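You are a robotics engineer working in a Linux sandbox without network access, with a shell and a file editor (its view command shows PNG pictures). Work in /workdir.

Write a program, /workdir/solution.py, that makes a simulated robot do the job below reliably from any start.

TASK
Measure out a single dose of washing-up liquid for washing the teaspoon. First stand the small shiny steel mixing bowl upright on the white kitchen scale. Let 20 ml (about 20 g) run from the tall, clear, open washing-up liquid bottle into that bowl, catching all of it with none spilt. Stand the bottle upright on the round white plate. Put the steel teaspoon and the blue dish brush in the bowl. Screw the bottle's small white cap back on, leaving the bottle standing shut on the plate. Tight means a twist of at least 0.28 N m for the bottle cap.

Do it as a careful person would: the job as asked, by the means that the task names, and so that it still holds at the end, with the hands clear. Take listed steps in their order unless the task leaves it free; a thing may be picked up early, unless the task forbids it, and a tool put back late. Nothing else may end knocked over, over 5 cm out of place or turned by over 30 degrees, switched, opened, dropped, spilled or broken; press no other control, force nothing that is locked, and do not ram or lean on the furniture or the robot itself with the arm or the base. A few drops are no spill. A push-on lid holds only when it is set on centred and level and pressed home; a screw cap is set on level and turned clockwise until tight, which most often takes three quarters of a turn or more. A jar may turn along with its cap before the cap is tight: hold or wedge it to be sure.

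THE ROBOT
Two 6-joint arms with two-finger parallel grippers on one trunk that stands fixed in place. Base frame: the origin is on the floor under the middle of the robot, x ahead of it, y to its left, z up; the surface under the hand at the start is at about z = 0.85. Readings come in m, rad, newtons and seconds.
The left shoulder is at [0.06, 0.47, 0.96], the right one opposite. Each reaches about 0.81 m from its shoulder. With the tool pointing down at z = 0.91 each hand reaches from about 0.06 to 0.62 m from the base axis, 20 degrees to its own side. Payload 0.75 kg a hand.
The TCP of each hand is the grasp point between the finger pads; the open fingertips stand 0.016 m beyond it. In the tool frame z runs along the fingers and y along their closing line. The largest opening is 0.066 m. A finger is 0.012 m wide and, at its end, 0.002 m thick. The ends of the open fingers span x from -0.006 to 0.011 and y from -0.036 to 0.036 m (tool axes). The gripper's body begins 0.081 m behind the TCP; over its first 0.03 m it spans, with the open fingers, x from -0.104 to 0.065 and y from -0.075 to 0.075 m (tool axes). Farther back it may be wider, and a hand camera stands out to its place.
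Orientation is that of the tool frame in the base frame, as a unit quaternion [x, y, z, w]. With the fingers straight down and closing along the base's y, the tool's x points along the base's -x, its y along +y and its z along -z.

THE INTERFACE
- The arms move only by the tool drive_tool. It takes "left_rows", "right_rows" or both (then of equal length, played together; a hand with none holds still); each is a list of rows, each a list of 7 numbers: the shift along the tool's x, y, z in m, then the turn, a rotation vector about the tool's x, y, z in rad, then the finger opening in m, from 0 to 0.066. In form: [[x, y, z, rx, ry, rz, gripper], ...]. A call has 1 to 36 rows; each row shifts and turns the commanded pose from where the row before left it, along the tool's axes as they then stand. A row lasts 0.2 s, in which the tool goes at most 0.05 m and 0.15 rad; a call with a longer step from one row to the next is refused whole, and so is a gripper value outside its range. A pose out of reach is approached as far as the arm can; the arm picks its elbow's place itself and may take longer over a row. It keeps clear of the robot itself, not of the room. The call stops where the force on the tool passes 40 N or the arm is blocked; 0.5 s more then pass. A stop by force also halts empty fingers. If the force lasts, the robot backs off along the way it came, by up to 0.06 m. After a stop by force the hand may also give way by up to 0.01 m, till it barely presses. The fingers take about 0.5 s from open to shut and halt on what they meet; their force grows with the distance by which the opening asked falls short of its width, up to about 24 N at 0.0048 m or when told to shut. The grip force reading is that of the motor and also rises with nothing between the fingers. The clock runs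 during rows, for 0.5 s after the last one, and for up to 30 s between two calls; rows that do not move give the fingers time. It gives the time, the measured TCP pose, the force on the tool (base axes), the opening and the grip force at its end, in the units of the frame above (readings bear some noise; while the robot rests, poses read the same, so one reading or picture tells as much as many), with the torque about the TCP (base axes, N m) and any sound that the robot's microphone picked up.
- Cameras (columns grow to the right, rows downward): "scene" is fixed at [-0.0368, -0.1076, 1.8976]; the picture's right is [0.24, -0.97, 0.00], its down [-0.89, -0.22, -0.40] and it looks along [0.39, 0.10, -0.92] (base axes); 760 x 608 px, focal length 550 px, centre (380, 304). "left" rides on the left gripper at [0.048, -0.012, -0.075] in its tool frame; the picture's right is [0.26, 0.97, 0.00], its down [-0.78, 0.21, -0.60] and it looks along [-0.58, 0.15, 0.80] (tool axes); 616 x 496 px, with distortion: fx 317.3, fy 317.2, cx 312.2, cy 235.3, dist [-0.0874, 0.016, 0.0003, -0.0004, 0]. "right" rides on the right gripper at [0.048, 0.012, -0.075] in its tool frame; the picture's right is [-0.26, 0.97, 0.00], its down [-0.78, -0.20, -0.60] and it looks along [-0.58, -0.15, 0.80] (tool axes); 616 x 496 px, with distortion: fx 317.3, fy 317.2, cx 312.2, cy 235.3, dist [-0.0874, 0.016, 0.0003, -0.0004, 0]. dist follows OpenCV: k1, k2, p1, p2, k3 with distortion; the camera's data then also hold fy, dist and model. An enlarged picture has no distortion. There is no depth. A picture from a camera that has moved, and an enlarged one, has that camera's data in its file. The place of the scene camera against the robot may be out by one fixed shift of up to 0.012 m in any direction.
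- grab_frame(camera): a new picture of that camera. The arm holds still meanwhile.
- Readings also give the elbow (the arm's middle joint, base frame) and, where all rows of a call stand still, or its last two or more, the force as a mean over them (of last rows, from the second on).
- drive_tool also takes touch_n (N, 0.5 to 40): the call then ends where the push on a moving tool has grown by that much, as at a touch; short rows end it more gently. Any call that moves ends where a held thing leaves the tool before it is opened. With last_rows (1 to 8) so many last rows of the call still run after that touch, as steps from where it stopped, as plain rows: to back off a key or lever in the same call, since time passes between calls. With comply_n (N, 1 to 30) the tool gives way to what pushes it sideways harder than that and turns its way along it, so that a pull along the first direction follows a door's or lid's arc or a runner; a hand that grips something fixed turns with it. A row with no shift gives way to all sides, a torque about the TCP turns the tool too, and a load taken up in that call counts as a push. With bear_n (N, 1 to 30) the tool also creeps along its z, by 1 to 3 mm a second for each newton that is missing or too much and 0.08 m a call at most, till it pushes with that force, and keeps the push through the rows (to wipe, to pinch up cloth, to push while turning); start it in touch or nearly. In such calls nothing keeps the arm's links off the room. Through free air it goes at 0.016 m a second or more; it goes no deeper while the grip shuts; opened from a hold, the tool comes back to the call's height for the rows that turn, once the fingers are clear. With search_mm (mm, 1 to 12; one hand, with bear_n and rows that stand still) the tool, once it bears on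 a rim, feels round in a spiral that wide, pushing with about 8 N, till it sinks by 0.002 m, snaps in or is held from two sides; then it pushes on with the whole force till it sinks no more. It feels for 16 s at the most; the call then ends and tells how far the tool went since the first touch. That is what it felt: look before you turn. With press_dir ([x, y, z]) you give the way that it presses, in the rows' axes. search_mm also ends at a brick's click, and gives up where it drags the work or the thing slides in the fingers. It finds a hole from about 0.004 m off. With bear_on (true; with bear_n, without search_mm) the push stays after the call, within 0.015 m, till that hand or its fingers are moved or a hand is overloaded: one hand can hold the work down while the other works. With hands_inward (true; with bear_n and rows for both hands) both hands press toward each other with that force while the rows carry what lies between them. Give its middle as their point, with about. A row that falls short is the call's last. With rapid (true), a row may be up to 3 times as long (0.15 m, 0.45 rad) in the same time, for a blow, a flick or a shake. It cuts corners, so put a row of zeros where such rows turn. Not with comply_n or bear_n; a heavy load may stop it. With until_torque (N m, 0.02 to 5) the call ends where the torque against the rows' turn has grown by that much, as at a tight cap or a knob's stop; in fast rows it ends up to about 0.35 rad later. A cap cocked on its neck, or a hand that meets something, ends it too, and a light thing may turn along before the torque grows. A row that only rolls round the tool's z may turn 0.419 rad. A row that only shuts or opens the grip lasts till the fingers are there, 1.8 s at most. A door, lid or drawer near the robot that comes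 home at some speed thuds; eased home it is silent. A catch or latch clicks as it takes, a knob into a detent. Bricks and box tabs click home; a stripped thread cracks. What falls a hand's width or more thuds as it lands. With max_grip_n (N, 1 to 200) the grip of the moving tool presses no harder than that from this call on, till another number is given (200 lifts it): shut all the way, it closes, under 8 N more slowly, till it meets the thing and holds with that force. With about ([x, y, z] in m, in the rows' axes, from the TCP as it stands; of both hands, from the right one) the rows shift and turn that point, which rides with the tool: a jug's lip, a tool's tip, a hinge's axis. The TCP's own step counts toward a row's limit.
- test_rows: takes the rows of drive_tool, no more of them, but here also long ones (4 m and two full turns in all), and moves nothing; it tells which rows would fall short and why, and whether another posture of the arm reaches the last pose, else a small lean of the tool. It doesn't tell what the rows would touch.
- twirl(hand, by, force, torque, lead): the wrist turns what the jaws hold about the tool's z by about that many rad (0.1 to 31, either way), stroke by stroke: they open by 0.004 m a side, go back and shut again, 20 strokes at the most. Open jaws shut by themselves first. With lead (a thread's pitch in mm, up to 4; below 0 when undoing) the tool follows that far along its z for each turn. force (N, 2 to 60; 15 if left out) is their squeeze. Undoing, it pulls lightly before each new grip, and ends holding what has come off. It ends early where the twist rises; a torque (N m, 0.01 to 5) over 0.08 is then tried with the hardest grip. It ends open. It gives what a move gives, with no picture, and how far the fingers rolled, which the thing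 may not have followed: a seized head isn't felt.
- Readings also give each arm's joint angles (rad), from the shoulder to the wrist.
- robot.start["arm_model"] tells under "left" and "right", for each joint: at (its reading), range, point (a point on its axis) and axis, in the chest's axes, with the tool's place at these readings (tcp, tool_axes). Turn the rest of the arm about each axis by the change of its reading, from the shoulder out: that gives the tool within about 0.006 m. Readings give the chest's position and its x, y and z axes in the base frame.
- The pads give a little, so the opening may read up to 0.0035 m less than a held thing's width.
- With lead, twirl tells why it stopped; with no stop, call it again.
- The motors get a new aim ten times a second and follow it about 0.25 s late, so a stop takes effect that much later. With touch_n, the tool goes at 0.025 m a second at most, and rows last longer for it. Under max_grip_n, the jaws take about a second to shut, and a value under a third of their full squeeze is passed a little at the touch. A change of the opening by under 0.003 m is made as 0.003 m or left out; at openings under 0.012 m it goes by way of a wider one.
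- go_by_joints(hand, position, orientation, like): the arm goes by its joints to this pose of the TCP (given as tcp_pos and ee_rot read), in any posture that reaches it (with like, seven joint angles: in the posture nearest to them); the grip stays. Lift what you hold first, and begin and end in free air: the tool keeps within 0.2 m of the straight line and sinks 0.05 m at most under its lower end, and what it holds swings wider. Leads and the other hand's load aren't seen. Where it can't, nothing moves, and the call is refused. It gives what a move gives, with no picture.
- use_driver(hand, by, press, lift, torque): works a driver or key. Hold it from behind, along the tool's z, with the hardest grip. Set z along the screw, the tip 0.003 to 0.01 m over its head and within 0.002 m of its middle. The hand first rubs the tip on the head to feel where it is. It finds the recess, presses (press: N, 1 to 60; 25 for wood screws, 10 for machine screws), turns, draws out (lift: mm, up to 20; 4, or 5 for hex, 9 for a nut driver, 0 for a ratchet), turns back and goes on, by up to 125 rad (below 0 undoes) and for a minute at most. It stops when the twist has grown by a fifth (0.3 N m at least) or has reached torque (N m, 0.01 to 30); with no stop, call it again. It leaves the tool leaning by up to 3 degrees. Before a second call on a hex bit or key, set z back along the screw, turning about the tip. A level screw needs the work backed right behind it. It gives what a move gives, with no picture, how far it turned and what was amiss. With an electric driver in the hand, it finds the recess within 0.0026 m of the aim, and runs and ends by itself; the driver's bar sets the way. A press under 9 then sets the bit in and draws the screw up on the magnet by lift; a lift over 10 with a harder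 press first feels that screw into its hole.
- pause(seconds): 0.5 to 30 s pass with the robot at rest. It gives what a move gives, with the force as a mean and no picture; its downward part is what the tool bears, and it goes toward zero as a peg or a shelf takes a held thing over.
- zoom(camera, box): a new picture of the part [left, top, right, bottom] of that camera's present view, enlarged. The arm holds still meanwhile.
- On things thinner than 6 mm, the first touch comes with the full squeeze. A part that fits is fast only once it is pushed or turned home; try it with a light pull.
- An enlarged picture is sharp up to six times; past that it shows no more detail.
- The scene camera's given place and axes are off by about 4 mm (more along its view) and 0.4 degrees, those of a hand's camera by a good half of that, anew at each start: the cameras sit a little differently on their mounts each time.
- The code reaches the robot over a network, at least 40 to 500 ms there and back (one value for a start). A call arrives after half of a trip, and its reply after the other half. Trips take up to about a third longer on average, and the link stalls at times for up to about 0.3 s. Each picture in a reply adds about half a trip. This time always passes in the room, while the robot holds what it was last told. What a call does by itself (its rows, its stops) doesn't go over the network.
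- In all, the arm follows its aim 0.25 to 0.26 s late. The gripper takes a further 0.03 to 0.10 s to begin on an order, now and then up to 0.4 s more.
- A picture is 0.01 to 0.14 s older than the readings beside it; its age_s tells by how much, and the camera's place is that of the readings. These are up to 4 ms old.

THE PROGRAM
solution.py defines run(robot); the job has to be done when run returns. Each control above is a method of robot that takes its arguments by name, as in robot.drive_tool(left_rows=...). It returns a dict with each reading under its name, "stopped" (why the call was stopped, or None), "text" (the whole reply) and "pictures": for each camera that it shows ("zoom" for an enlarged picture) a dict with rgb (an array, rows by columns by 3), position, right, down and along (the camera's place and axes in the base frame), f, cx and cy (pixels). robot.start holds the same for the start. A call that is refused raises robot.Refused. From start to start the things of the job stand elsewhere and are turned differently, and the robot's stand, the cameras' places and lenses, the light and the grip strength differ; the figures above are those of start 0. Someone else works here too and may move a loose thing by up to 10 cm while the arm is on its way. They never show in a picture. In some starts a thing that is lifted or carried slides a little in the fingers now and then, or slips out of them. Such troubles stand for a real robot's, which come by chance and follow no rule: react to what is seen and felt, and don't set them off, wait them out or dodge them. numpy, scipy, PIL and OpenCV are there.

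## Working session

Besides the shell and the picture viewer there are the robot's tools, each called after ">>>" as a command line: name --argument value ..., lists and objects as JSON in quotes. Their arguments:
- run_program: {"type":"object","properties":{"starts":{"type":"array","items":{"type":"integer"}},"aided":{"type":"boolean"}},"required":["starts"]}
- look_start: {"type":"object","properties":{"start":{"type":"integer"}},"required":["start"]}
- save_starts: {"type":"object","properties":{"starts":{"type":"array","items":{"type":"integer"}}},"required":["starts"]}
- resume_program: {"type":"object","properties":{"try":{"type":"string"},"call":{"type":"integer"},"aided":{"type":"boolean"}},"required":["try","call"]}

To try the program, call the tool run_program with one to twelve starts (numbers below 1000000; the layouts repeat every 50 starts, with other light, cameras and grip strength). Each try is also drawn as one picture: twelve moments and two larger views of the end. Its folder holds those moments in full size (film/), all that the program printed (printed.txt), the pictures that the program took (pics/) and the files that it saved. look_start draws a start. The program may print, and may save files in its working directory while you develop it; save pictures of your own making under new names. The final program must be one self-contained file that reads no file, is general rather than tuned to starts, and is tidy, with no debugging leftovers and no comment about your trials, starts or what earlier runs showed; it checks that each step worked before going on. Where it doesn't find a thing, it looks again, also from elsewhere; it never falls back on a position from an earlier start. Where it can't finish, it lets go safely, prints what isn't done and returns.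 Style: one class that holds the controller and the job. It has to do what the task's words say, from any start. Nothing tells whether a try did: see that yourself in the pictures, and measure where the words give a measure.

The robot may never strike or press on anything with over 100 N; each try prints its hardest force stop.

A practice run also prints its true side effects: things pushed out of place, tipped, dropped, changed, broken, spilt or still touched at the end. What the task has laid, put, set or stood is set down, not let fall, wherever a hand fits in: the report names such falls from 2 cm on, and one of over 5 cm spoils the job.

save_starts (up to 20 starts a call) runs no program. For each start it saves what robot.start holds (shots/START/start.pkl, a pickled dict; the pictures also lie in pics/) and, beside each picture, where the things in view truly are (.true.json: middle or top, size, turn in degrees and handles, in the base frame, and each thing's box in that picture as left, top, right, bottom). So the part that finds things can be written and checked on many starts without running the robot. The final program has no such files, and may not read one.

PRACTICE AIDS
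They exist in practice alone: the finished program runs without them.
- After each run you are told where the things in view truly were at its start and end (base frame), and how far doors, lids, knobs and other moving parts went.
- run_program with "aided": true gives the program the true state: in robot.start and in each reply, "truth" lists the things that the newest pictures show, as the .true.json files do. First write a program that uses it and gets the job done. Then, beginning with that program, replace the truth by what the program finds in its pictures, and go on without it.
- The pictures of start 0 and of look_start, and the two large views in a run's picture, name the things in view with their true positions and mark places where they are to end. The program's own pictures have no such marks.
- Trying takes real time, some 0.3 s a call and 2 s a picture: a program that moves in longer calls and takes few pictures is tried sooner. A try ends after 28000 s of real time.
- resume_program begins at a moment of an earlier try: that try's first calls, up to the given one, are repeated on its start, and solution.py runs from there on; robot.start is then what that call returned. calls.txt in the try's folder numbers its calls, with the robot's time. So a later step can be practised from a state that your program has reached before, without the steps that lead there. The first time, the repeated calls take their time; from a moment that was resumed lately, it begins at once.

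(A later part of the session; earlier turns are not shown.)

```bash
cd /workdir && sed -n 261,500p src/f_job.py; cat src/z_run.py
```

```text
            self.ask("pause", seconds=1.5)
            self.move("right", upright, step=0.02, free=False)
        weight = self.weigh(view)
        self.park("left")
        if weight < self.empty_weight + DOSE - 1:
            raise RuntimeError(f"only {weight - self.empty_weight} g ran from the bottle")
        self.weight = weight

    def bottle_on_plate(self):
        return self.apart(self.find("plate"), self.find("bottle")) < 0.03

    def stand_bottle(self):
        """Stand the bottle in the middle of the plate, its length toward the left arm as far as that goes."""
        def settings(plate):
            wanted = self.bearing(plate[:3] - SHOULDER["left"])
            for yaw in np.arange(-180, 180, 5) * DEG:
                point, axes = self.holding_at("right", plate[:3] + PLATE_FLOOR * UP, yaw)
                yield 2 * abs(self.wrap(yaw - wanted, np.pi)), [(point + 0.065 * UP, axes), (point, axes)]

        if "right" not in self.held:
            if self.bottle_on_plate():
                return
            self.take_bottle()
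        _, (point, axes) = self.approach("right", "plate", settings)
        self.check_grip("right", "bottle")
        self.lower("right", point, axes, 0.038, 0.016)
        self.let_go("right", OPEN, -0.085 * axes[:, 2], 0.17 * UP)
        self.park("right")
        if not self.bottle_on_plate():
            raise RuntimeError("the bottle isn't on the plate")

    def layings(self, bowl):
        """Ways to lay what the left hand holds in the bowl; the deeper it lies, the better."""
        _, offset, turn = self.held["left"]
        balls, count = self.gripper("left"), len(self.load["left"])
        draws = np.random.default_rng(0).uniform([-np.pi, -0.3, -1, -0.08, -0.03], [np.pi, 0.8, 1, 0.04, 0.03], (40000, 5))
        axes = Rotation.from_euler("ZYX", draws[:, :3]).as_matrix() @ turn.T
        points = Rotation.from_euler("z", draws[:, :1]).apply(np.c_[draws[:, 3:], 0 * draws[:, 0]]) - axes @ offset
        middles = points[:, None] + balls[:, :3] @ axes.transpose(0, 2, 1)
        across, wall = np.linalg.norm(middles[..., :2], axis=2), np.linspace(0, 0.15, 300)
        needs, gaps = [], np.abs(wall[:, None] - wall)
        for k, radius in enumerate(balls[:, 3] + np.where(np.arange(len(balls)) < count + 2, 0.006, 0.009)):
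            rests = (np.interp(wall, *BOWL_INSIDE) + np.sqrt((radius ** 2 - gaps ** 2).clip(0))) * (gaps < radius)
            needs.append(np.interp(across[:, k], wall, rests.max(1)) - middles[:, k, 2])
        points[:, 2] += np.max(needs, axis=0)
        costs = 60 * (2 * np.max(needs, axis=0) - np.max(needs[:count], axis=0) + middles[:, :count, 2].mean(1))
        points += bowl[:3]
        good = (across[:, count - 1] < 0.09) & ((across[:, :count] < BOWL_RADIUS) | (middles[:, :count, 0] > 0.02)).all(1)
        good &= np.linalg.norm(points + 0.05 * UP - HAND * axes[:, :, 2] - SHOULDER["left"], axis=1) < 0.615
        for k in np.nonzero(good)[0]:
            back = 0.05 * UP - 0.03 * self.heading(self.bearing(bowl[:3] - SHOULDER["left"]))
            yield costs[k], [(points[k] + back + 0.03 * UP, axes[k]), (points[k] + 0.015 * UP, axes[k]), (points[k], axes[k])]

    def bowl_has_gained(self):
        """Whether the scale shows that something has come into the bowl since it was last read."""
        before, self.weight = self.weight, self.weigh(self.watch_scale())
        self.park("left")
        return self.weight > before + 4

    def put_in_bowl(self, name, along, above, slant, opening):
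        """Take the spoon or the brush by its handle and lay it in the bowl."""
        def grips(thing):
            leans, cants = np.arange(-30, 31, 10) * DEG, np.arange(-24, 25, 6) * DEG
            for end, lean, cant, inward in itertools.product((0, np.pi), leans, cants, (0, 0.014, 0.028)):
                axes = self.tool(thing[3] + end, np.pi / 2 - lean) @ self.turn([cant, 0, 0])
                tips = self.spot(thing, [along + inward, 0, 0.008])
                point = self.at_height(tips - 0.008 * axes[:, 2] - 0.002 * axes[:, 0], COUNTER + above + self.tip_depth(axes, opening))
                cost = abs(lean * np.cos(end) - slant) + 4 * abs(cant) + 1.5 * (end == 0) + 90 * inward
                yield cost, [(point + 0.055 * UP, axes), (point, axes)]

        if self.weight is None:
            raise RuntimeError("the dose has to come first")
        if name in self.taken_at:
            self.stand_bowl()
            if self.bowl_has_gained():
                return
        self.find(name)
        ready, (point, axes) = self.approach_open("left", name, grips)
        self.grip["left"] = opening
        self.move("left", ready, (point + 0.014 * UP, axes))
        self.lower("left", point, axes, 0.012, 0.012 if above == 0 else 0.001)
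        self.lift("left", name, 0.06)
        poses = self.approach_bowl("left", self.layings, ["scale", "spoon"])
        self.check_grip("left", name)
        self.move("left", *poses[:2], step=0.01, within=0.003)
        self.move("left", poses[2], step=0.005, free=False)
        self.check_grip("left", name)
        balls = self.body("left", self.joints("left"))[:len(self.load["left"])]
        self.part_with("left")
        self.obstacles[name] = np.c_[balls[:, :2], balls[:, 3] + 0.03, balls[:, 2] + balls[:, 3] + 0.01]
        self.fingers("left", self.gap("left") + 0.016)
        self.move("left", *poses[1::-1], free=False)
        if not self.bowl_has_gained():
            raise RuntimeError(f"the {name} isn't in the bowl")

    def put_spoon_in(self):
        self.put_in_bowl("spoon", along=-0.04, above=0, slant=30 * DEG, opening=0.025)

    def put_brush_in(self):
        self.put_in_bowl("brush", along=-0.01, above=0.007, slant=-20 * DEG, opening=0.045)

    def steady_bottle(self):
        """Hold the standing bottle with the left hand, and bear on it a little, or the arm would creep up with it."""
        def grips(bottle):
            toward = self.bearing(bottle[:3] - SHOULDER["left"])
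            askew = self.wrap(bottle[3] - toward, np.pi)
            for share, short in itertools.product((1, 0.75, 0.5, 0.25), (0, 0.005, 0.01, 0.015)):
                axes = self.tool(toward + share * askew, 0)
                point = bottle[:3] + 0.125 * UP - short * axes[:, 2]
                if (1 - share) * abs(askew) < 20 * DEG:
                    yield 3 * (1 - share) * abs(askew) + 30 * short, [(point - 0.085 * axes[:, 2], axes), (point, axes)]

        def firm(q):
            return abs(q[3]) < 1.7

        self.grip["left"] = OPEN
        if not self.can("left", grips(self.find("bottle")), ["bottle"], firm):
            self.take_bottle()
            self.stand_bottle()
        self.move("left", *self.approach("left", "bottle", grips, suits=firm), step=0.008, within=0.0015)
        self.grasp("left", "bottle")
        point, axes = self.pose("left")
        self.move("left", (point - 0.004 * UP, axes), free=False)

    def top_of_bottle(self):
        """Roughly where the mouth of the held bottle is. The bottle leans as it is shifted, so its top moves most."""
        standing = self.found["bottle"]
        fit, held = self.locate("bottle", self.cameras["scene"], standing)
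        return standing[:3] + BOTTLE_HEIGHT * UP + (1.35 * (held - standing)[:3] if fit + EXPECTED > CERTAIN["bottle"] else 0)

    def over_neck(self):
        """The axes of the right tool at the start of a stroke."""
        return self.tool(self.bearing(self.found["bottle"][:3] - SHOULDER["right"]), np.pi / 2, -2.85)

    def set_cap_on(self):
        """Fetch the cap and let it down over the neck."""
        mouth, axes = self.top_of_bottle(), self.over_neck()
        self.move("right", *self.approach_open("right", "cap", self.cap_grips), within=0.001)
        self.lift("right", "cap", 0.05)
        beside = mouth + 0.018 * UP - axes @ (self.held["right"][1] + [0.03, 0, 0])
        self.travel("right", self.choose("right", [(0, [(beside, axes)])], ["bottle"])[0])
        for _ in range(3):
            self.check_grip("right", "cap")
            self.held["right"] = "cap", self.find_held_cap(), axes.T
            mouth = self.find_mouth(mouth, axes)
            point = self.holding_at("right", mouth, 0)[0]
            self.move("right", (point + 0.014 * UP, axes), step=0.01)
            borne = self.lower("right", point, axes, 0.006, CAP_DEPTH + 0.013, within=0.001)
            if self.pose("right")[0][2] > point[2] - 0.6 * CAP_DEPTH:
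                self.roll("right", 0, bear_n=8, search_mm=6)
            if borne and abs(point[2] - CAP_DEPTH - self.pose("right")[0][2]) < 0.4 * CAP_DEPTH:
                return self.part_with("right")
            self.move("right", (point + 0.018 * UP, axes), step=0.006, free=False)
        raise RuntimeError("the cap doesn't go over the neck")

    def regrip_cap(self):
        """Take the cap on the neck in the middle of the fingers, with the wrist rolled back, and bear on it a little."""
        point, axes = self.found["cap"][:3] + 0.019 * UP, self.over_neck()
        if self.grip["right"] == 0:
            self.fall_in_step("right")
            self.fingers("right", self.gap("right") + 0.016)
            self.follow("right", self.sweep(self.joints("right"), np.r_[self.joints("right")[:5], -2.85], 0.14))
        else:
            self.travel("right", self.choose("right", [(0, [(point + 0.045 * UP, axes), (point, axes)])], ["bottle", "cap"])[0])
        self.move("right", (point, axes), within=0.001)
        self.grasp("right", "cap")
        self.move("right", (point - 0.006 * UP, axes), free=False)

    def tighten_cap(self):
        """Turn the cap clockwise, stroke by stroke, until the twist is well past tight or the fingers slip on it."""
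        readings, twists = [], np.zeros(1)
        for _ in range(3):
            self.regrip_cap()
            while self.joints("right")[5] < 2.7:
                self.roll("right", 0.07 if twists[-1] > 0.08 else 0.2)
                self.check_grip("right", "cap")
                readings.append(self.reading["right_ft_torque"][2])
                twists = readings - np.median(readings[:9])
                if twists[-1] > TIGHT + 0.2 or (twists.max() > TIGHT + 0.02 and twists.argmax() < len(twists) - 4):
                    return
        raise RuntimeError("the cap doesn't get tight")

    def shut_bottle(self):
        """Screw the cap on with the right hand while the left one keeps the bottle from turning."""
        if not (self.cap_tight and self.cap_on()):
            self.stand_bottle()
            self.bring_plate_near()
            if not self.cap_on() and not self.can("right", self.cap_grips(self.known("cap")), ["cap", "counter"]):
                self.lay_cap_ready()
            self.steady_bottle()
            if not self.cap_on() or self.find("cap")[2] == COUNTER:
                self.set_cap_on()
            self.tighten_cap()
            self.cap_tight, sideways = True, 0.05 * self.pose("right")[1][:, 0]
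            self.let_go("right", OPEN, 0.045 * UP, 0.02 * UP + sideways, 0.02 * UP - sideways)
            self.park("right")
            self.let_go("left", OPEN, -0.085 * self.pose("left")[1][:, 2])
            self.park("left")
        if not self.bottle_on_plate() or self.find("cap")[2] == COUNTER:
            raise RuntimeError("the bottle doesn't stand shut on the plate")

    # ------------------------------------------------------------------ the whole job

    def attempt(self, step):
        """Try a step up to four times, clearing the hands after each mishap. Gives the last mishap, or None."""
        for _ in range(4):
            try:
                return step()
            except (RuntimeError, self.robot.Refused) as trouble:
                mishap = str(trouble)
            for hand in 2 * HANDS[::-1]:
                with contextlib.suppress(RuntimeError, self.robot.Refused):
                    self.clear(hand)
        return mishap

    def do(self):
        """Do the steps in their order, and print those that couldn't be done."""
        mishap = self.attempt(self.survey)
        if mishap:
            print(f"Nothing is done: {mishap}.")
            return
        for step, words in ((self.stand_bowl, "stand the bowl on the scale"), (self.prepare, None),
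                            (self.dose, "dose the liquid"), (self.stand_bottle, "stand the bottle on the plate"),
                            (self.put_spoon_in, "put the spoon in the bowl"), (self.put_brush_in, "put the brush in the bowl"),
                            (self.shut_bottle, "screw the cap on"), (self.return_plate, "slide the plate back")):
            mishap = self.attempt(step)
            if mishap and words:
                print(f"Not done: {words}, as {mishap}.")


def run(robot):
    Job(robot).do()
```

```bash
cd /workdir && ls runs/025_start56 | head -30; ls runs/025_start56/film; for s in 56 37 67 81 73 68; do echo == $s; grep -E "STEP|MISHAP|SEARCH" runs/025_start$s/log.txt | cut -c1-170 | head -40; done
```

```text
calls.txt
film
film.png
log.txt
pics
printed.txt
solution.py
state_dose.pkl
state_prepare.pkl
state_put_brush_in.pkl
state_put_spoon_in.pkl
state_return_plate.pkl
state_shut_bottle.pkl
state_stand_bottle.pkl
state_stand_bowl.pkl
state_survey.pkl
v003_scene.pkl
v004_scene.pkl
v005_scene.pkl
v006_scene.pkl
v007_scene.pkl
v008_scene.pkl
v009_scene.pkl
v010_scene.pkl
v011_scene.pkl
v012_scene.pkl
v013_scene.pkl
v014_scene.pkl
v015_scene.pkl
v016_scene.pkl
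00_0s.png
01_15s.png
02_42s.png
03_83s.png
04_109s.png
05_134s.png
06_195s.png
07_248s.png
08_354s.png
09_496s.png
10_553s.png
11_628s.png
== 56
[0 0.0 r0] ==== STEP survey
[2 7.4 r7] SEARCH scale scene
[4 7.4 r11] SEARCH bowl scene
[6 7.4 r14] SEARCH plate scene
[8 7.4 r16] SEARCH bottle scene
[56 83.0 r147] SEARCH brush scene
[58 83.0 r166] SEARCH spoon scene
[60 83.0 r186] SEARCH cap scene
[62 83.0 r190] ==== STEP stand_bowl
[87 133.2 r248] SEARCH bowl scene
[89 133.2 r251] MISHAP stand_bowl Traceback (most recent call last):
[89 133.2 r251] ==== STEP stand_bowl
[110 164.1 r307] ==== STEP prepare
[153 226.5 r411] ==== STEP dose
[245 378.4 r1631] ==== STEP stand_bottle
[265 407.1 r1668] ==== STEP put_spoon_in
[294 456.7 r1725] ==== STEP put_brush_in
[322 502.1 r1778] ==== STEP shut_bottle
[417 626.5 r1969] ==== STEP return_plate
== 37
[0 0.0 r0] ==== STEP survey
[2 7.2 r7] SEARCH scale scene
[4 7.2 r11] SEARCH bowl scene
[6 7.2 r13] SEARCH plate scene
[8 7.2 r16] SEARCH bottle scene
[55 78.4 r137] SEARCH brush scene
[57 78.4 r151] SEARCH spoon scene
[59 78.4 r174] SEARCH cap scene
[61 78.4 r178] ==== STEP stand_bowl
[82 122.9 r227] ==== STEP prepare
[119 180.7 r317] ==== STEP dose
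[128 196.1 r345] MISHAP dose Traceback (most recent call last):
[162 232.7 r412] ==== STEP dose
[248 359.1 r1551] ==== STEP stand_bottle
[270 392.1 r1621] ==== STEP put_spoon_in
[298 442.0 r1677] ==== STEP put_brush_in
[325 487.2 r1732] ==== STEP shut_bottle
[421 605.7 r1910] ==== STEP return_plate
== 67
[0 0.0 r0] ==== STEP survey
[2 7.4 r8] SEARCH scale scene
[4 7.4 r12] SEARCH bowl scene
[6 7.4 r16] SEARCH plate scene
[8 7.4 r19] SEARCH bottle scene
[49 88.0 r142] SEARCH brush scene
[51 88.0 r166] SEARCH spoon scene
[53 88.0 r188] SEARCH cap scene
[61 88.0 r200] SEARCH cap scene
[70 114.3 r217] SEARCH cap right
[74 122.1 r228] ==== STEP stand_bowl
[92 153.3 r275] ==== STEP prepare
[136 220.2 r387] ==== STEP dose
[221 356.9 r1396] ==== STEP stand_bottle
[244 390.0 r1473] ==== STEP put_spoon_in
[273 440.9 r1540] ==== STEP put_brush_in
[278 448.5 r1550] SEARCH brush scene
[287 463.0 r1578] SEARCH brush scene
[314 515.1 r1648] ==== STEP shut_bottle
[414 647.2 r1837] ==== STEP return_plate
== 81
[0 0.0 r0] ==== STEP survey
[2 7.8 r11] SEARCH scale scene
[4 7.8 r16] SEARCH bowl scene
[6 7.8 r20] SEARCH plate scene
[8 7.8 r23] SEARCH bottle scene
[49 86.6 r154] SEARCH brush scene
[51 86.6 r167] SEARCH spoon scene
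[53 86.6 r191] SEARCH cap scene
[55 86.6 r194] ==== STEP stand_bowl
[76 140.0 r251] ==== STEP prepare
[81 148.5 r266] SEARCH plate scene
[120 213.1 r368] ==== STEP dose
[216 370.2 r1502] ==== STEP stand_bottle
[240 406.2 r1565] ==== STEP put_spoon_in
[245 416.5 r1578] SEARCH spoon scene
[254 436.8 r1607] SEARCH spoon scene
[281 494.0 r1675] ==== STEP put_brush_in
[315 555.9 r1742] ==== STEP shut_bottle
[408 695.3 r1932] ==== STEP return_plate
== 73
[0 0.0 r0] ==== STEP survey
[2 7.3 r8] SEARCH scale scene
[4 7.3 r12] SEARCH bowl scene
[6 7.3 r14] SEARCH plate scene
[8 7.3 r17] SEARCH bottle scene
[55 85.0 r149] SEARCH brush scene
[57 85.0 r165] SEARCH spoon scene
[59 85.0 r193] SEARCH cap scene
[61 85.0 r196] ==== STEP stand_bowl
[84 133.9 r248] ==== STEP prepare
[101 158.7 r286] SEARCH plate scene
[140 216.3 r383] ==== STEP dose
[237 351.1 r1532] ==== STEP stand_bottle
[260 381.6 r1577] ==== STEP put_spoon_in
[290 431.6 r1630] ==== STEP put_brush_in
[317 476.2 r1683] ==== STEP shut_bottle
[415 595.1 r1847] ==== STEP return_plate
== 68
[0 0.0 r0] ==== STEP survey
[2 7.2 r7] SEARCH scale scene
[4 7.2 r11] SEARCH bowl scene
[6 7.2 r14] SEARCH plate scene
[8 7.2 r16] SEARCH bottle scene
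[49 77.4 r132] SEARCH brush scene
[51 77.4 r148] SEARCH spoon scene
[53 77.4 r172] SEARCH cap scene
[55 77.4 r176] ==== STEP stand_bowl
[61 96.2 r192] SEARCH bowl scene
[83 125.7 r247] ==== STEP prepare
[119 183.8 r342] ==== STEP dose
[219 322.5 r1562] ==== STEP stand_bottle
[245 356.2 r1620] ==== STEP put_spoon_in
[276 404.9 r1677] ==== STEP put_brush_in
[302 447.7 r1727] ==== STEP shut_bottle
[396 568.2 r1895] ==== STEP return_plate
```

View /workdir/runs/025_start56/film.png

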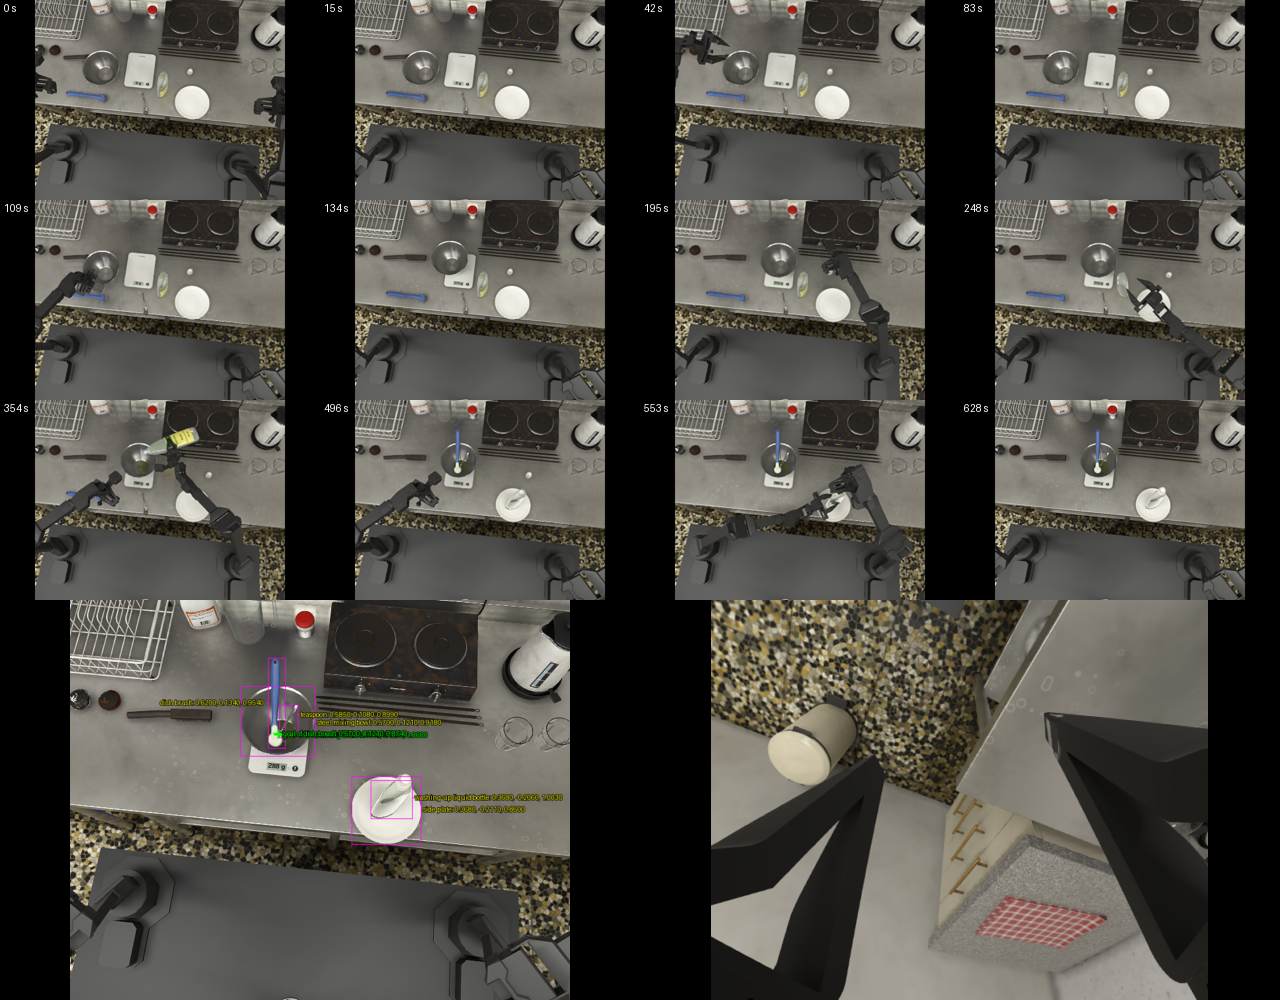

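```bash
cd /workdir && awk '/STEP stand_bowl/{f=1} /STEP prepare/{f=0} f' runs/025_start56/log.txt | cut -c1-200 | head -60; sed -n 62,112p runs/025_start56/calls.txt | cut -c1-150
```

```text
[62 83.0 r190] ==== STEP stand_bowl
[63 83.0 r191] LOCATE bowl scene fit 0.68 OK [ 0.507   0.3264  0.85   -0.    ] moved 0.5 off [-3.  -3.6]  v063_scene.pkl 1.4s
[64 83.0 r193] LOCATE scale scene fit 0.81 OK [0.5653 0.1182 0.85   0.    ] moved 0.0 off [-2.7 -1.8]  v064_scene.pkl 1.8s
[64 83.0 r193]   choose cost 0.00 best 0.00 126 q [ 0.31 -0.12  1.92 -0.    1.12 -1.57] room 0.018 0.0s
[65 103.2 r198]   drive 20 l p [0.4009 0.3622 1.0012] err [0.  1.7 2.5] [ 0.5 -0.4  0.3] q [ 0.31 -0.12  1.92 -0.01  1.13 -1.56] F [1.4, -0.1, 5.3] T [0.06, 0.36, 0.04] gap 0.0500 0
[67 104.4 r201] LOCATE bowl left fit 0.59 OK [ 0.507   0.3281  0.85   -0.    ] moved 1.7 off [-3.  -1.9]  v067_left.pkl 0.1s
[68 106.6 r203]   drive 6 l p [0.4128 0.3563 0.9408] err [ 0.1 -2.1  0.8] [ 0.  -0.2 -0.2] q [ 0.31 -0.01  2.01 -0.    0.93 -1.57] F [1.3, 0.5, 5.5] T [0.05, 0.31, 0.04] gap 0.0500 0
[69 107.4 r204]   drive 1 l p [0.4127 0.3563 0.9403] err [-0.1 -1.9  0.2] [ 0.1 -0.1 -0.7] q [ 0.31 -0.01  2.01 -0.    0.93 -1.58] F [0.0, -0.5, 5.1] T [0.03, -0.08, 0.0] gap 0.0500 0
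[70 108.4 r205]   drive 1 l p [0.4118 0.3556 0.9393] err [-1.3 -2.6 -0.2] [-0.4  0.1  0.1] q [ 0.31 -0.01  2.02  0.01  0.93 -1.57] F [-0.5, -1.0, 3.1] T [-0.04, -0.28, -0.07] gap 0.0500 0
[71 109.3 r206]   drive 1 l p [0.4119 0.3581 0.9391] err [-1.3 -0.3 -0.8] [ 0.2  0.1 -0.3] q [ 0.31 -0.01  2.02 -0.    0.93 -1.58] F [-6.0, 0.7, 0.1] T [-0.23, -0.28, 0.07] gap 0.0500 0
[72 110.7 r208]   fingers 0 l p [0.412  0.3587 0.9388]  q [ 0.31 -0.01  2.02 -0.01  0.93 -1.58] F [-7.2, 1.0, -0.3] T [-0.2, -0.15, 0.04] gap 0.0105 21
[73 112.4 r211]   drive 5 l p [0.4102 0.358  0.9922] err [-1.7 -0.1 -1.9] [ 0.   0.4 -0.3] q [ 0.31 -0.07  1.9   0.    1.12 -1.58] F [1.5, -1.1, -11.1] T [0.02, -0.25, -0.01] gap 0.0038 21
[73 112.4 r211]   choose cost 0.00 best 0.00 39 q [ 0.31 -0.07  1.9   0.    1.12 -1.58] room 0.026 0.0s
[74 116.1 r218]   drive 15 l p [0.4701 0.1501 0.9922] err [-0.1  1.9  0.1] [ 0.7  0.1 -0.1] q [ 0.69  0.45  1.17 -0.09  1.34 -1.18] F [-14.9, 13.9, -4.8] T [-0.21, -0.22, 0.0] gap 0.0042 21
[75 117.1 r220]   drive 2 l p [0.4706 0.1477 0.9788] err [ 0.4 -0.5  3.7] [ 0.1 -0.3  0.4] q [ 0.7   0.45  1.22 -0.09  1.28 -1.16] F [3.2, -3.2, 8.3] T [0.24, 0.04, 0.12] gap 0.0046 21
[76 118.0 r222]   drive 1 l p [0.4708 0.1472 0.9773] err [ 0.3 -0.9  3.2] [-0.  -0.4  0.1] q [ 0.7   0.45  1.22 -0.09  1.27 -1.17] F [2.4, -2.9, 9.3] T [0.3, -0.03, 0.1] gap 0.0046 21
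[77 118.9 r223]   drive 1 l p [0.471  0.1472 0.9759] err [-0.2  0.1  2.4] [-0.2 -0.1 -0. ] q [ 0.7   0.45  1.23 -0.09  1.26 -1.17] F [1.4, -2.9, 9.4] T [0.26, 0.0, 0.12] gap 0.0049 21
[78 119.7 r225]   drive 1 l p [0.4709 0.1471 0.9724] err [-0.1 -0.2  1.8] [-0.2 -0.2 -0. ] q [ 0.7   0.45  1.24 -0.09  1.25 -1.17] F [1.8, -2.5, 9.4] T [0.23, -0.01, 0.08] gap 0.0049 22
[79 120.6 r227]   drive 1 l p [0.4705 0.1477 0.9691] err [-0.4  0.2  1.3] [-0.2 -0.2 -0.1] q [ 0.7   0.45  1.25 -0.09  1.24 -1.17] F [3.7, -4.8, 10.9] T [0.21, -0.06, 0.09] gap 0.0053 21
[80 121.6 r229]   drive 1 l p [0.4709 0.1476 0.9667] err [ 0.2 -0.1  1.9] [-0.3 -0.4 -0.1] q [ 0.7   0.45  1.26 -0.09  1.23 -1.17] F [1.9, -3.5, 10.8] T [0.17, -0.04, 0.04] gap 0.0056 21
[81 122.4 r231]   drive 1 l p [0.4705 0.1476 0.964 ] err [-0.1 -0.2  2.1] [-0.3 -0.4 -0.1] q [ 0.7   0.45  1.27 -0.09  1.22 -1.17] F [3.2, -3.9, 11.0] T [0.12, -0.02, 0.07] gap 0.0059 21
[82 123.3 r233]   drive 1 l p [0.4703 0.1484 0.9618] err [-0.1  0.3  2.8] [-0.2 -0.4 -0.4] q [ 0.7   0.45  1.27 -0.09  1.22 -1.17] F [-9.0, 7.3, 4.6] T [-0.33, -0.61, 0.05] gap 0.0063 21
[83 124.2 r235]   drive 1 l p [0.4706 0.1483 0.9611] err [ 0.3 -0.   5. ] [-0.1 -0.4 -0.3] q [ 0.69  0.46  1.27 -0.09  1.22 -1.18] F [-2.8, -0.6, 11.3] T [0.13, -0.07, 0.14] gap 0.0063 21
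[84 125.4 r238]   fingers 0.0413 l p [0.47   0.1496 0.9544]  q [ 0.69  0.46  1.28 -0.08  1.21 -1.18] F [2.7, -1.1, 6.2] T [0.25, 0.21, 0.06] gap 0.0416 0
[85 127.3 r240]   drive 6 l p [0.4574 0.1529 1.0105] err [-0.8 -0.4 -2.7] [ 0.2 -0.1 -0.6] q [ 0.7   0.4   1.2  -0.08  1.36 -1.19] F [1.9, -1.2, -7.9] T [-0.12, -0.28, 0.01] gap 0.0413 0
[86 133.2 r246]   drive 26 l p [0.201  0.6289 1.1553] err [ 1.  -1.1 -4.7] [-1.1 -0.3 -0.8] q [-0.86 -0.42  1.66  0.02  1.91 -0.02] F [7.4, 6.7, 7.8] T [0.31, -0.15, 0.01] gap 0.0413 0
[87 133.2 r248] LOCATE bowl scene fit 0.14 LOW [ 0.5852  0.1235  0.868  -0.006 ] moved 20.1 off [  7.2 -49.5]  v087_scene.pkl 1.5s
[87 133.2 r248] SEARCH bowl scene
[89 133.2 r251] LOCATE bowl scene fit 0.64 OK [ 0.5748  0.1705  0.868  -0.    ] moved 8.8 off [-3.2 -2.5]  v089_scene.pkl 1.4s
[89 133.2 r251] MISHAP stand_bowl Traceback (most recent call last):
  File "solution.py", line 1723, in logged
    try: return step()
                ~~~~^^
  File "solution.py", line 1204, in stand_bowl
    raise RuntimeError("the bowl isn't on the scale")
RuntimeError: the bowl isn't on the scale

[89 133.2 r251] ==== STEP stand_bowl
[90 133.2 r252] LOCATE bowl scene fit 0.63 OK [ 0.5748  0.1705  0.868  -0.    ] moved 0.0 off [-3.2 -2.5]  v090_scene.pkl 1.3s
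[91 133.2 r254] LOCATE scale scene fit 0.79 OK [0.5653 0.1187 0.85   0.    ] moved 0.5 off [-2.7 -1.3]  v091_scene.pkl 1.4s
[91 133.2 r254]   choose cost 0.00 best 0.00 126 q [ 0.53  0.29  1.34  0.    1.3  -1.57] room 0.018 0.0s
[92 140.4 r262]   drive 24 l p [0.4772 0.2262 1.0151] err [-1.2 -0.4 -1.6] [ 0.3  0.1 -0.3] q [ 0.53  0.29  1.35 -0.    1.3  -1.57] F [-15.2, 8.6, -4.3] T [0.16, 0.31, 0.04] gap 0.0504 0
[94 141.5 r265] LOCATE bowl left fit 0.58 OK [ 0.576   0.1712  0.868  -0.    ] moved 1.4 off [-2.  -1.8]  v094_left.pkl 0.1s
[95 143.8 r268]   drive 7 l p [0.4896 0.2202 0.9591] err [-0.9 -0.8  1.1] [ 0.2 -0.5  0. ] q [ 0.53  0.36  1.43 -0.01  1.14 -1.56] F [2.0, -1.4, 5.3] T [0.22, 0.22, 0.06] gap 0.0504 0
[96 145.1 r270]   fingers 0 l p [0.4888 0.2205 0.9564]  q [ 0.53  0.36  1.43 -0.01  1.14 -1.57] F [-6.3, 2.4, 3.4] T [0.17, 0.1, 0.03] gap 0.0119 21
[97 146.7 r274]   drive 5 l p [0.4885 0.2201 1.0097] err [-1.  -0.2 -4.5] [ 0.5  0.7 -0.3] q [ 0.53  0.34  1.29 -0.01  1.31 -1.57] F [2.7, -1.7, -10.0] T [0.05, -0.13, -0.02] gap 0.0119 20
[97 146.7 r274]   choose cost 0.00 best 0.00 39 q [ 0.53  0.34  1.29 -0.01  1.31 -1.57] room 0.026 0.0s
[98 148.2 r278]   drive 4 l p [0.478  0.1688 0.991 ] err [-0.9  1.2 -3.1] [0.3 0.5 0.4] q [ 0.64  0.42  1.24 -0.03  1.29 -1.45] F [-14.2, 11.9, -4.2] T [0.21, 0.51, 0.06] gap 0.0119 21
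[99 149.3 r280]   drive 2 l p [0.4783 0.1678 0.9773] err [-0.5  0.1  0.2] [ 0.2  0.1 -0. ] q [ 0.64  0.42  1.28 -0.03  1.24 -1.45] F [2.1, -1.4, 5.4] T [0.23, 0.48, 0.09] gap 0.0119 21
[100 150.1 r282]   drive 1 l p [0.4785 0.1675 0.9742] err [ 0.2  0.  -0.1] [-0. -0. -0.] q [ 0.64  0.42  1.28 -0.03  1.23 -1.45] F [1.3, -0.3, 5.2] T [0.22, 0.51, 0.08] gap 0.0119 21
[101 151.0 r283]   drive 1 l p [0.4791 0.1673 0.9716] err [ 0.6 -0.3 -0.1] [ 0.  -0.2 -0.1] q [ 0.64  0.42  1.29 -0.04  1.22 -1.45] F [0.8, -1.1, 4.6] T [0.29, 0.54, 0.09] gap 0.0119 21
[102 151.8 r285]   drive 1 l p [0.4784 0.1671 0.9689] err [-0.2 -0.5 -0. ] [ 0.1 -0.1 -0.1] q [ 0.64  0.42  1.29 -0.04  1.21 -1.45] F [1.9, -0.6, 5.3] T [0.25, 0.5, 0.04] gap 0.0119 21
[103 152.7 r287]   drive 1 l p [0.4787 0.1668 0.9662] err [ 0.1 -0.7 -0. ] [ 0.1 -0.1 -0.2] q [ 0.64  0.43  1.3  -0.04  1.2  -1.45] F [1.8, -0.8, 5.0] T [0.24, 0.53, 0.06] gap 0.0119 21
[104 153.6 r289]   drive 1 l p [0.4783 0.1669 0.9631] err [-0.4 -0.7 -0.4] [ 0.1 -0.1 -0.3] q [ 0.64  0.43  1.31 -0.04  1.19 -1.45] F [1.4, -1.5, 5.6] T [0.27, 0.51, 0.02] gap 0.0119 21
[105 154.4 r291]   drive 1 l p [0.4785 0.1669 0.9605] err [-0.3 -0.7 -0.3] [ 0.2 -0.  -0.3] q [ 0.64  0.43  1.31 -0.04  1.19 -1.45] F [1.7, 0.2, 4.9] T [0.22, 0.5, 0.01] gap 0.0119 21
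[106 155.3 r294]   drive 1 l p [0.4783 0.1671 0.9577] err [-0.6 -0.5 -0.4] [ 0.3  0.1 -0.2] q [ 0.64  0.43  1.32 -0.04  1.18 -1.45] F [2.0, -1.4, 4.1] T [0.24, 0.51, 0.06] gap 0.0119 21
[107 156.5 r295]   fingers 0.0469 l p [0.4781 0.1671 0.9565]  q [ 0.64  0.43  1.32 -0.04  1.18 -1.45] F [-13.1, 10.0, -2.3] T [-0.18, -0.18, -0.05] gap 0.0469 0
[108 158.4 r298]   drive 6 l p [0.4675 0.1735 1.0156] err [0.7 0.3 0.4] [ 0.  -0.2 -0.1] q [ 0.64  0.36  1.24 -0.04  1.33 -1.46] F [2.4, -0.5, -7.2] T [-0.09, -0.32, -0.02] gap 0.0469 0
[109 164.1 r306]   drive 25 l p [0.201  0.6286 1.1583] err [ 1.  -1.4 -1.7] [-0.4 -0.3 -0.6] q [-0.85 -0.43  1.66  0.01  1.91 -0.01] F [7.9, 8.1, 8.1] T [0.33, -0.13, 0.01] gap 0.0469 0
[110 164.1 r307] LOCATE bowl scene fit 0.62 OK [ 0.5664  0.1183  0.868  -0.0033] moved 1.9 off [-3.6 -2.7]  v110_scene.pkl 1.2s
62 97.6 s zoom
63 97.9 s zoom
64 98.2 s zoom
65 103.2 s drive_tool
66 104.4 s pause
67 104.6 s grab_frame
68 106.6 s drive_tool
69 107.4 s drive_tool
70 108.4 s drive_tool
71 109.3 s drive_tool
72 110.7 s drive_tool
73 112.4 s drive_tool
74 116.1 s drive_tool
75 117.1 s drive_tool
76 118.0 s drive_tool
77 118.9 s drive_tool
78 119.7 s drive_tool
79 120.6 s drive_tool
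80 121.6 s drive_tool
81 122.4 s drive_tool
82 123.3 s drive_tool
83 124.2 s drive_tool
84 125.4 s drive_tool
85 127.3 s drive_tool
86 133.2 s drive_tool
87 133.4 s zoom
88 133.7 s grab_frame
89 134.0 s zoom
90 134.3 s zoom
91 134.6 s zoom
92 140.4 s drive_tool
93 141.5 s pause
94 141.7 s grab_frame
95 143.8 s drive_tool
96 145.1 s drive_tool
97 146.7 s drive_tool
98 148.2 s drive_tool
99 149.3 s drive_tool
100 150.1 s drive_tool
101 151.0 s drive_tool
102 151.8 s drive_tool
103 152.7 s drive_tool
104 153.6 s drive_tool
105 154.4 s drive_tool
106 155.3 s drive_tool
107 156.5 s drive_tool
108 158.4 s drive_tool
109 164.1 s drive_tool
110 164.3 s zoom
111 164.6 s zoom
112 170.8 s drive_tool
```

```bash
cd /workdir && cat > tmp/endcrop.py <<'E'
import sys, glob
from PIL import Image
ims=[]
for d in sys.argv[1:]:
    f=sorted(glob.glob(f"runs/{d}/film/*s.png"))[-1]
    im=Image.open(f).convert("RGB")
    w,h=im.size
    ims.append(im.crop((int(w*.25),int(h*.1),int(w*.85),int(h*.7))).resize((560,448),Image.LANCZOS))
cols=min(3,len(ims)); rows=-(-len(ims)//cols)
m=Image.new("RGB",(560*cols,448*rows))
for k,im in enumerate(ims): m.paste(im,(560*(k%cols),448*(k//cols)))
m.save("tmp/m.png")
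E
./py tmp/endcrop.py 025_start73 025_start81 025_start68 024_start30 024_start31 025_start37
```

```text
(no output)
```

View /workdir/tmp/m.png

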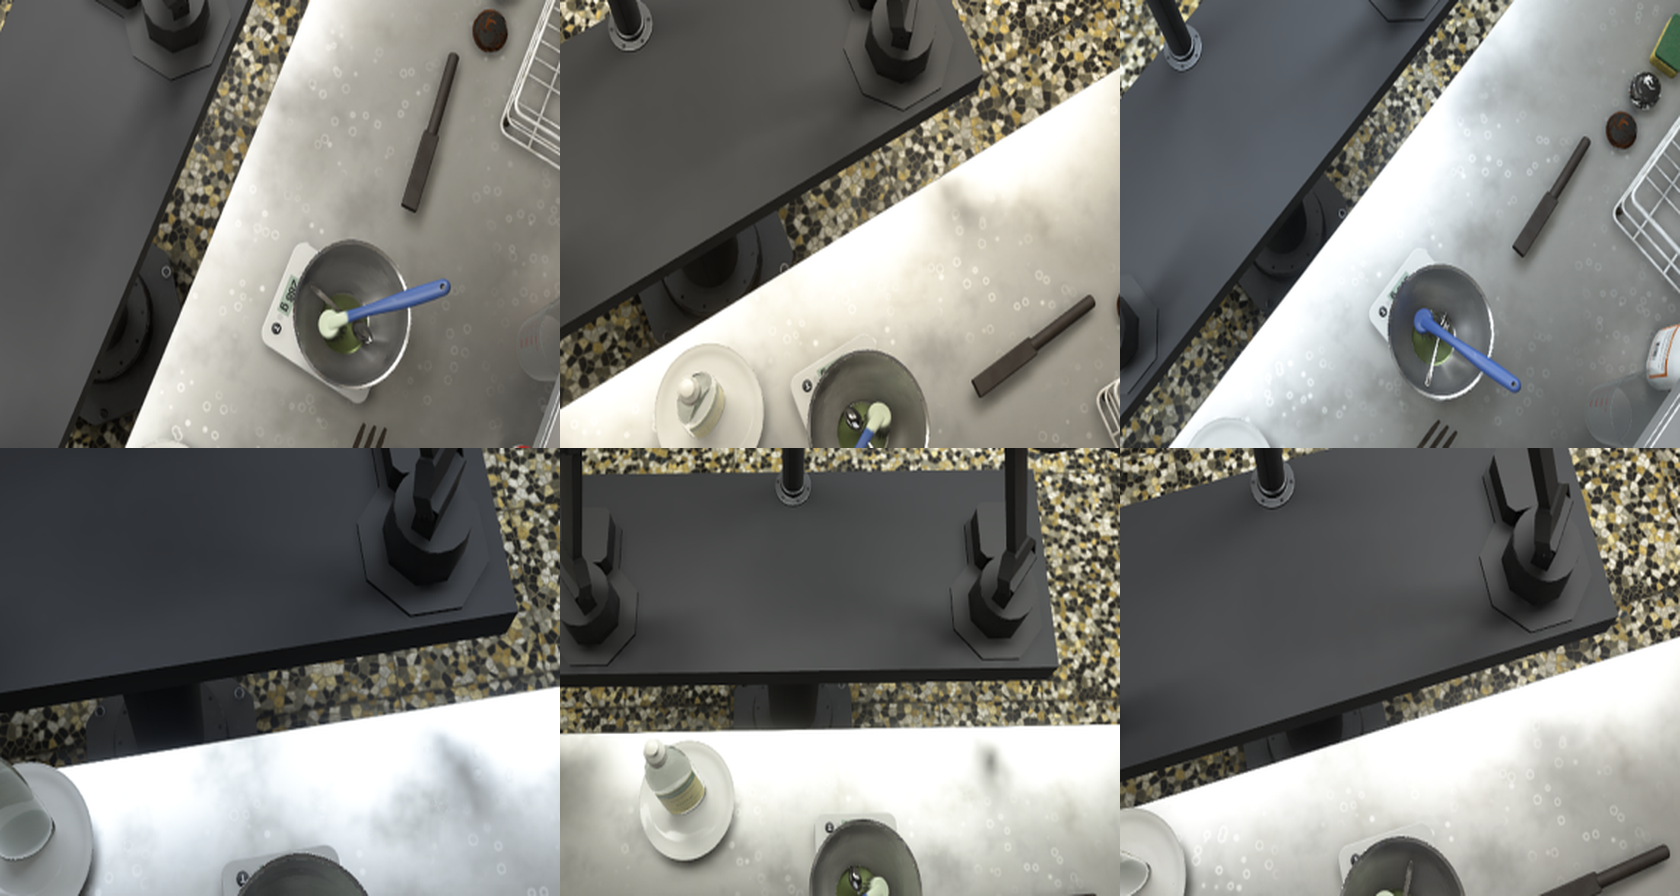

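```bash
cd /workdir && ls runs/025_start73/film; sed -i 's#film/\*s.png#film/11_*s.png#; s#int(w\*.25),int(h\*.1),int(w\*.85),int(h\*.7)#int(w*.2),int(h*.08),int(w*.85),int(h*.73)#' tmp/endcrop.py; ./py tmp/endcrop.py 025_start73 025_start81 025_start68 024_start30 024_start31 025_start37
```

```text
00_0s.png
01_11s.png
02_39s.png
03_85s.png
04_108s.png
05_159s.png
06_191s.png
07_263s.png
08_364s.png
09_486s.png
10_543s.png
11_613s.png
```

```bash
cd /workdir && sed -i 's#im.crop((int(w\*.2),int(h\*.08),int(w\*.85),int(h\*.73)))#im#' tmp/endcrop.py; ./py tmp/endcrop.py 025_start73 025_start81 025_start68 024_start30 024_start31 025_start37
```

```text
(no output)
```

View /workdir/tmp/m.png

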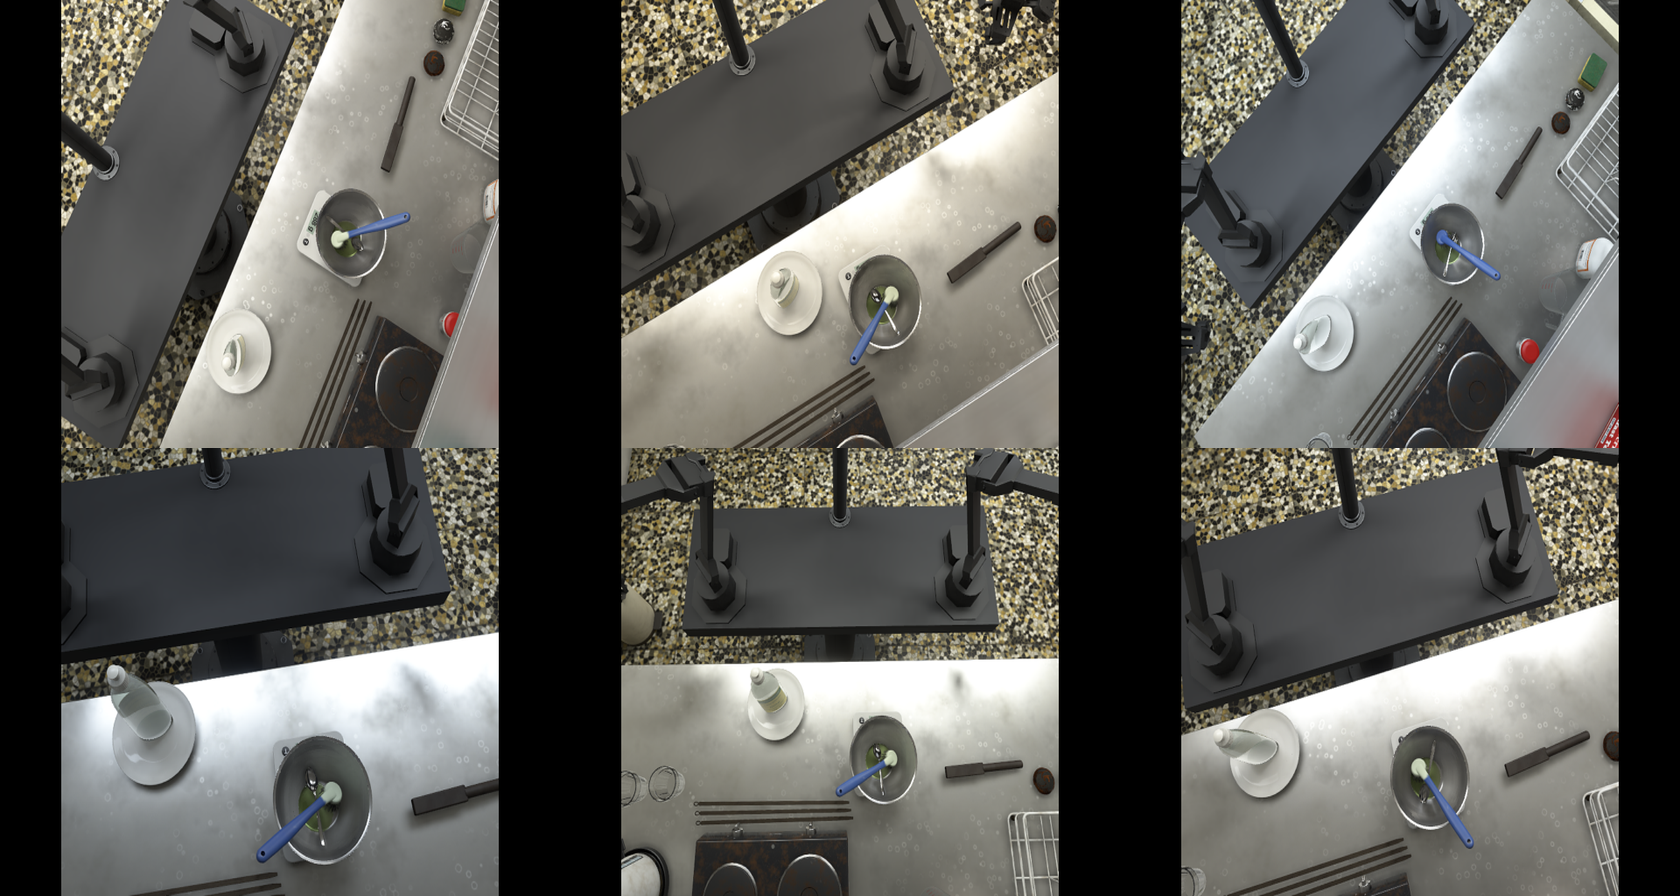

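```bash
cd /workdir && cat src/[a-z]_*.py > tmp/final.py && cat > tmp/lint.py <<'E'
import ast, re, collections
s=open("tmp/final.py").read()
t=ast.parse(s)
names=collections.Counter(re.findall(r"[A-Za-z_]\w*", s))
for n in ast.walk(t):
    if isinstance(n, ast.FunctionDef):
        if names[n.name]<2 and n.name not in("run","__init__"): print("unused fn", n.name)
        body=ast.unparse(n)
        c=collections.Counter(re.findall(r"[A-Za-z_]\w*", body))
        for a in n.args.args:
            if c[a.arg]<2 and a.arg!="self": print("unused arg", n.name, a.arg)
        for m in ast.walk(n):
            if isinstance(m, ast.Name) and isinstance(m.ctx, ast.Store) and c[m.id]<2 and m.id!="_": print("unused var", n.name, m.id)
        if n.args.args and n.args.args[0].arg=="self" and c["self"]<2: print("static", n.name)
for n in t.body:
    if isinstance(n, ast.Assign):
        for m in ast.walk(n):
            if isinstance(m, ast.Name) and isinstance(m.ctx, ast.Store) and names[m.id]<2: print("unused const", m.id)
L=[len(l) for l in s.splitlines()]
print(max(L), sum(l>120 for l in L), sum(l>130 for l in L), len(L))
for k,l in enumerate(s.splitlines()):
    if len(l)>130: print(k+1,len(l),l.strip()[:90])
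E
./py tmp/lint.py
```

```text
static tip_depth
unused const PLATE_HEIGHT
unused const BOWL_HEIGHT
unused const CAP_RADIUS
unused const CAP_HEIGHT
140 76 13 1644
81 131 "spoon": [[[-0.0705, 0, 0.002], [-0.0685, 0.0034, 0.002], [-0.065, 0.0041, 0.0023], [-0.03
82 132 [0.015, 0.002, 0.013], [0.022, 0.0027, 0.011], [0.026, 0.0065, 0.01], [0.032, 0.0117, 0.00
84 133 "brush": [[[-0.123, 0, 0.007], [-0.121, 0.0057, 0.007], [-0.114, 0.0105, 0.006], [-0.06, 0
757 131 draws = np.random.default_rng(0).uniform([0.24, 0.05, 1.05, -1.8, 0.7, -2.2], [0.56, 0.55,
825 131 """Groups of balls that may hide a thing at a point from a view: the things that stand hig
879 133 along, forth, aside = (self.project(view, points + 1e-3 * way) - pixels for way in (tangen
1023 131 """Hold the cap beside the bottle's mouth at two places, and find the neck's faint rings i
1067 131 """Bring the hand to the start of the best plan for a thing, and make sure of the thing's 
1180 138 for swing, lean, roll in itertools.product(np.arange(-60, 61, 15) * DEG, np.arange(-30, 31
1308 133 self.move("right", *self.approach_open("right", "cap", lambda cap: self.cap_grips(cap, (90
1334 140 for end, askew, short, pitch in itertools.product((0, np.pi), *np.radians([(0, 20, 40, 55)
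1399 138 poses = [(point + 0.01 * UP, self.tool(azimuth, 0))] + [(point, self.tool(azimuth, 0, -til
1479 135 point = self.at_height(tips - 0.008 * axes[:, 2] - 0.002 * axes[:, 0], COUNTER + above + s
```

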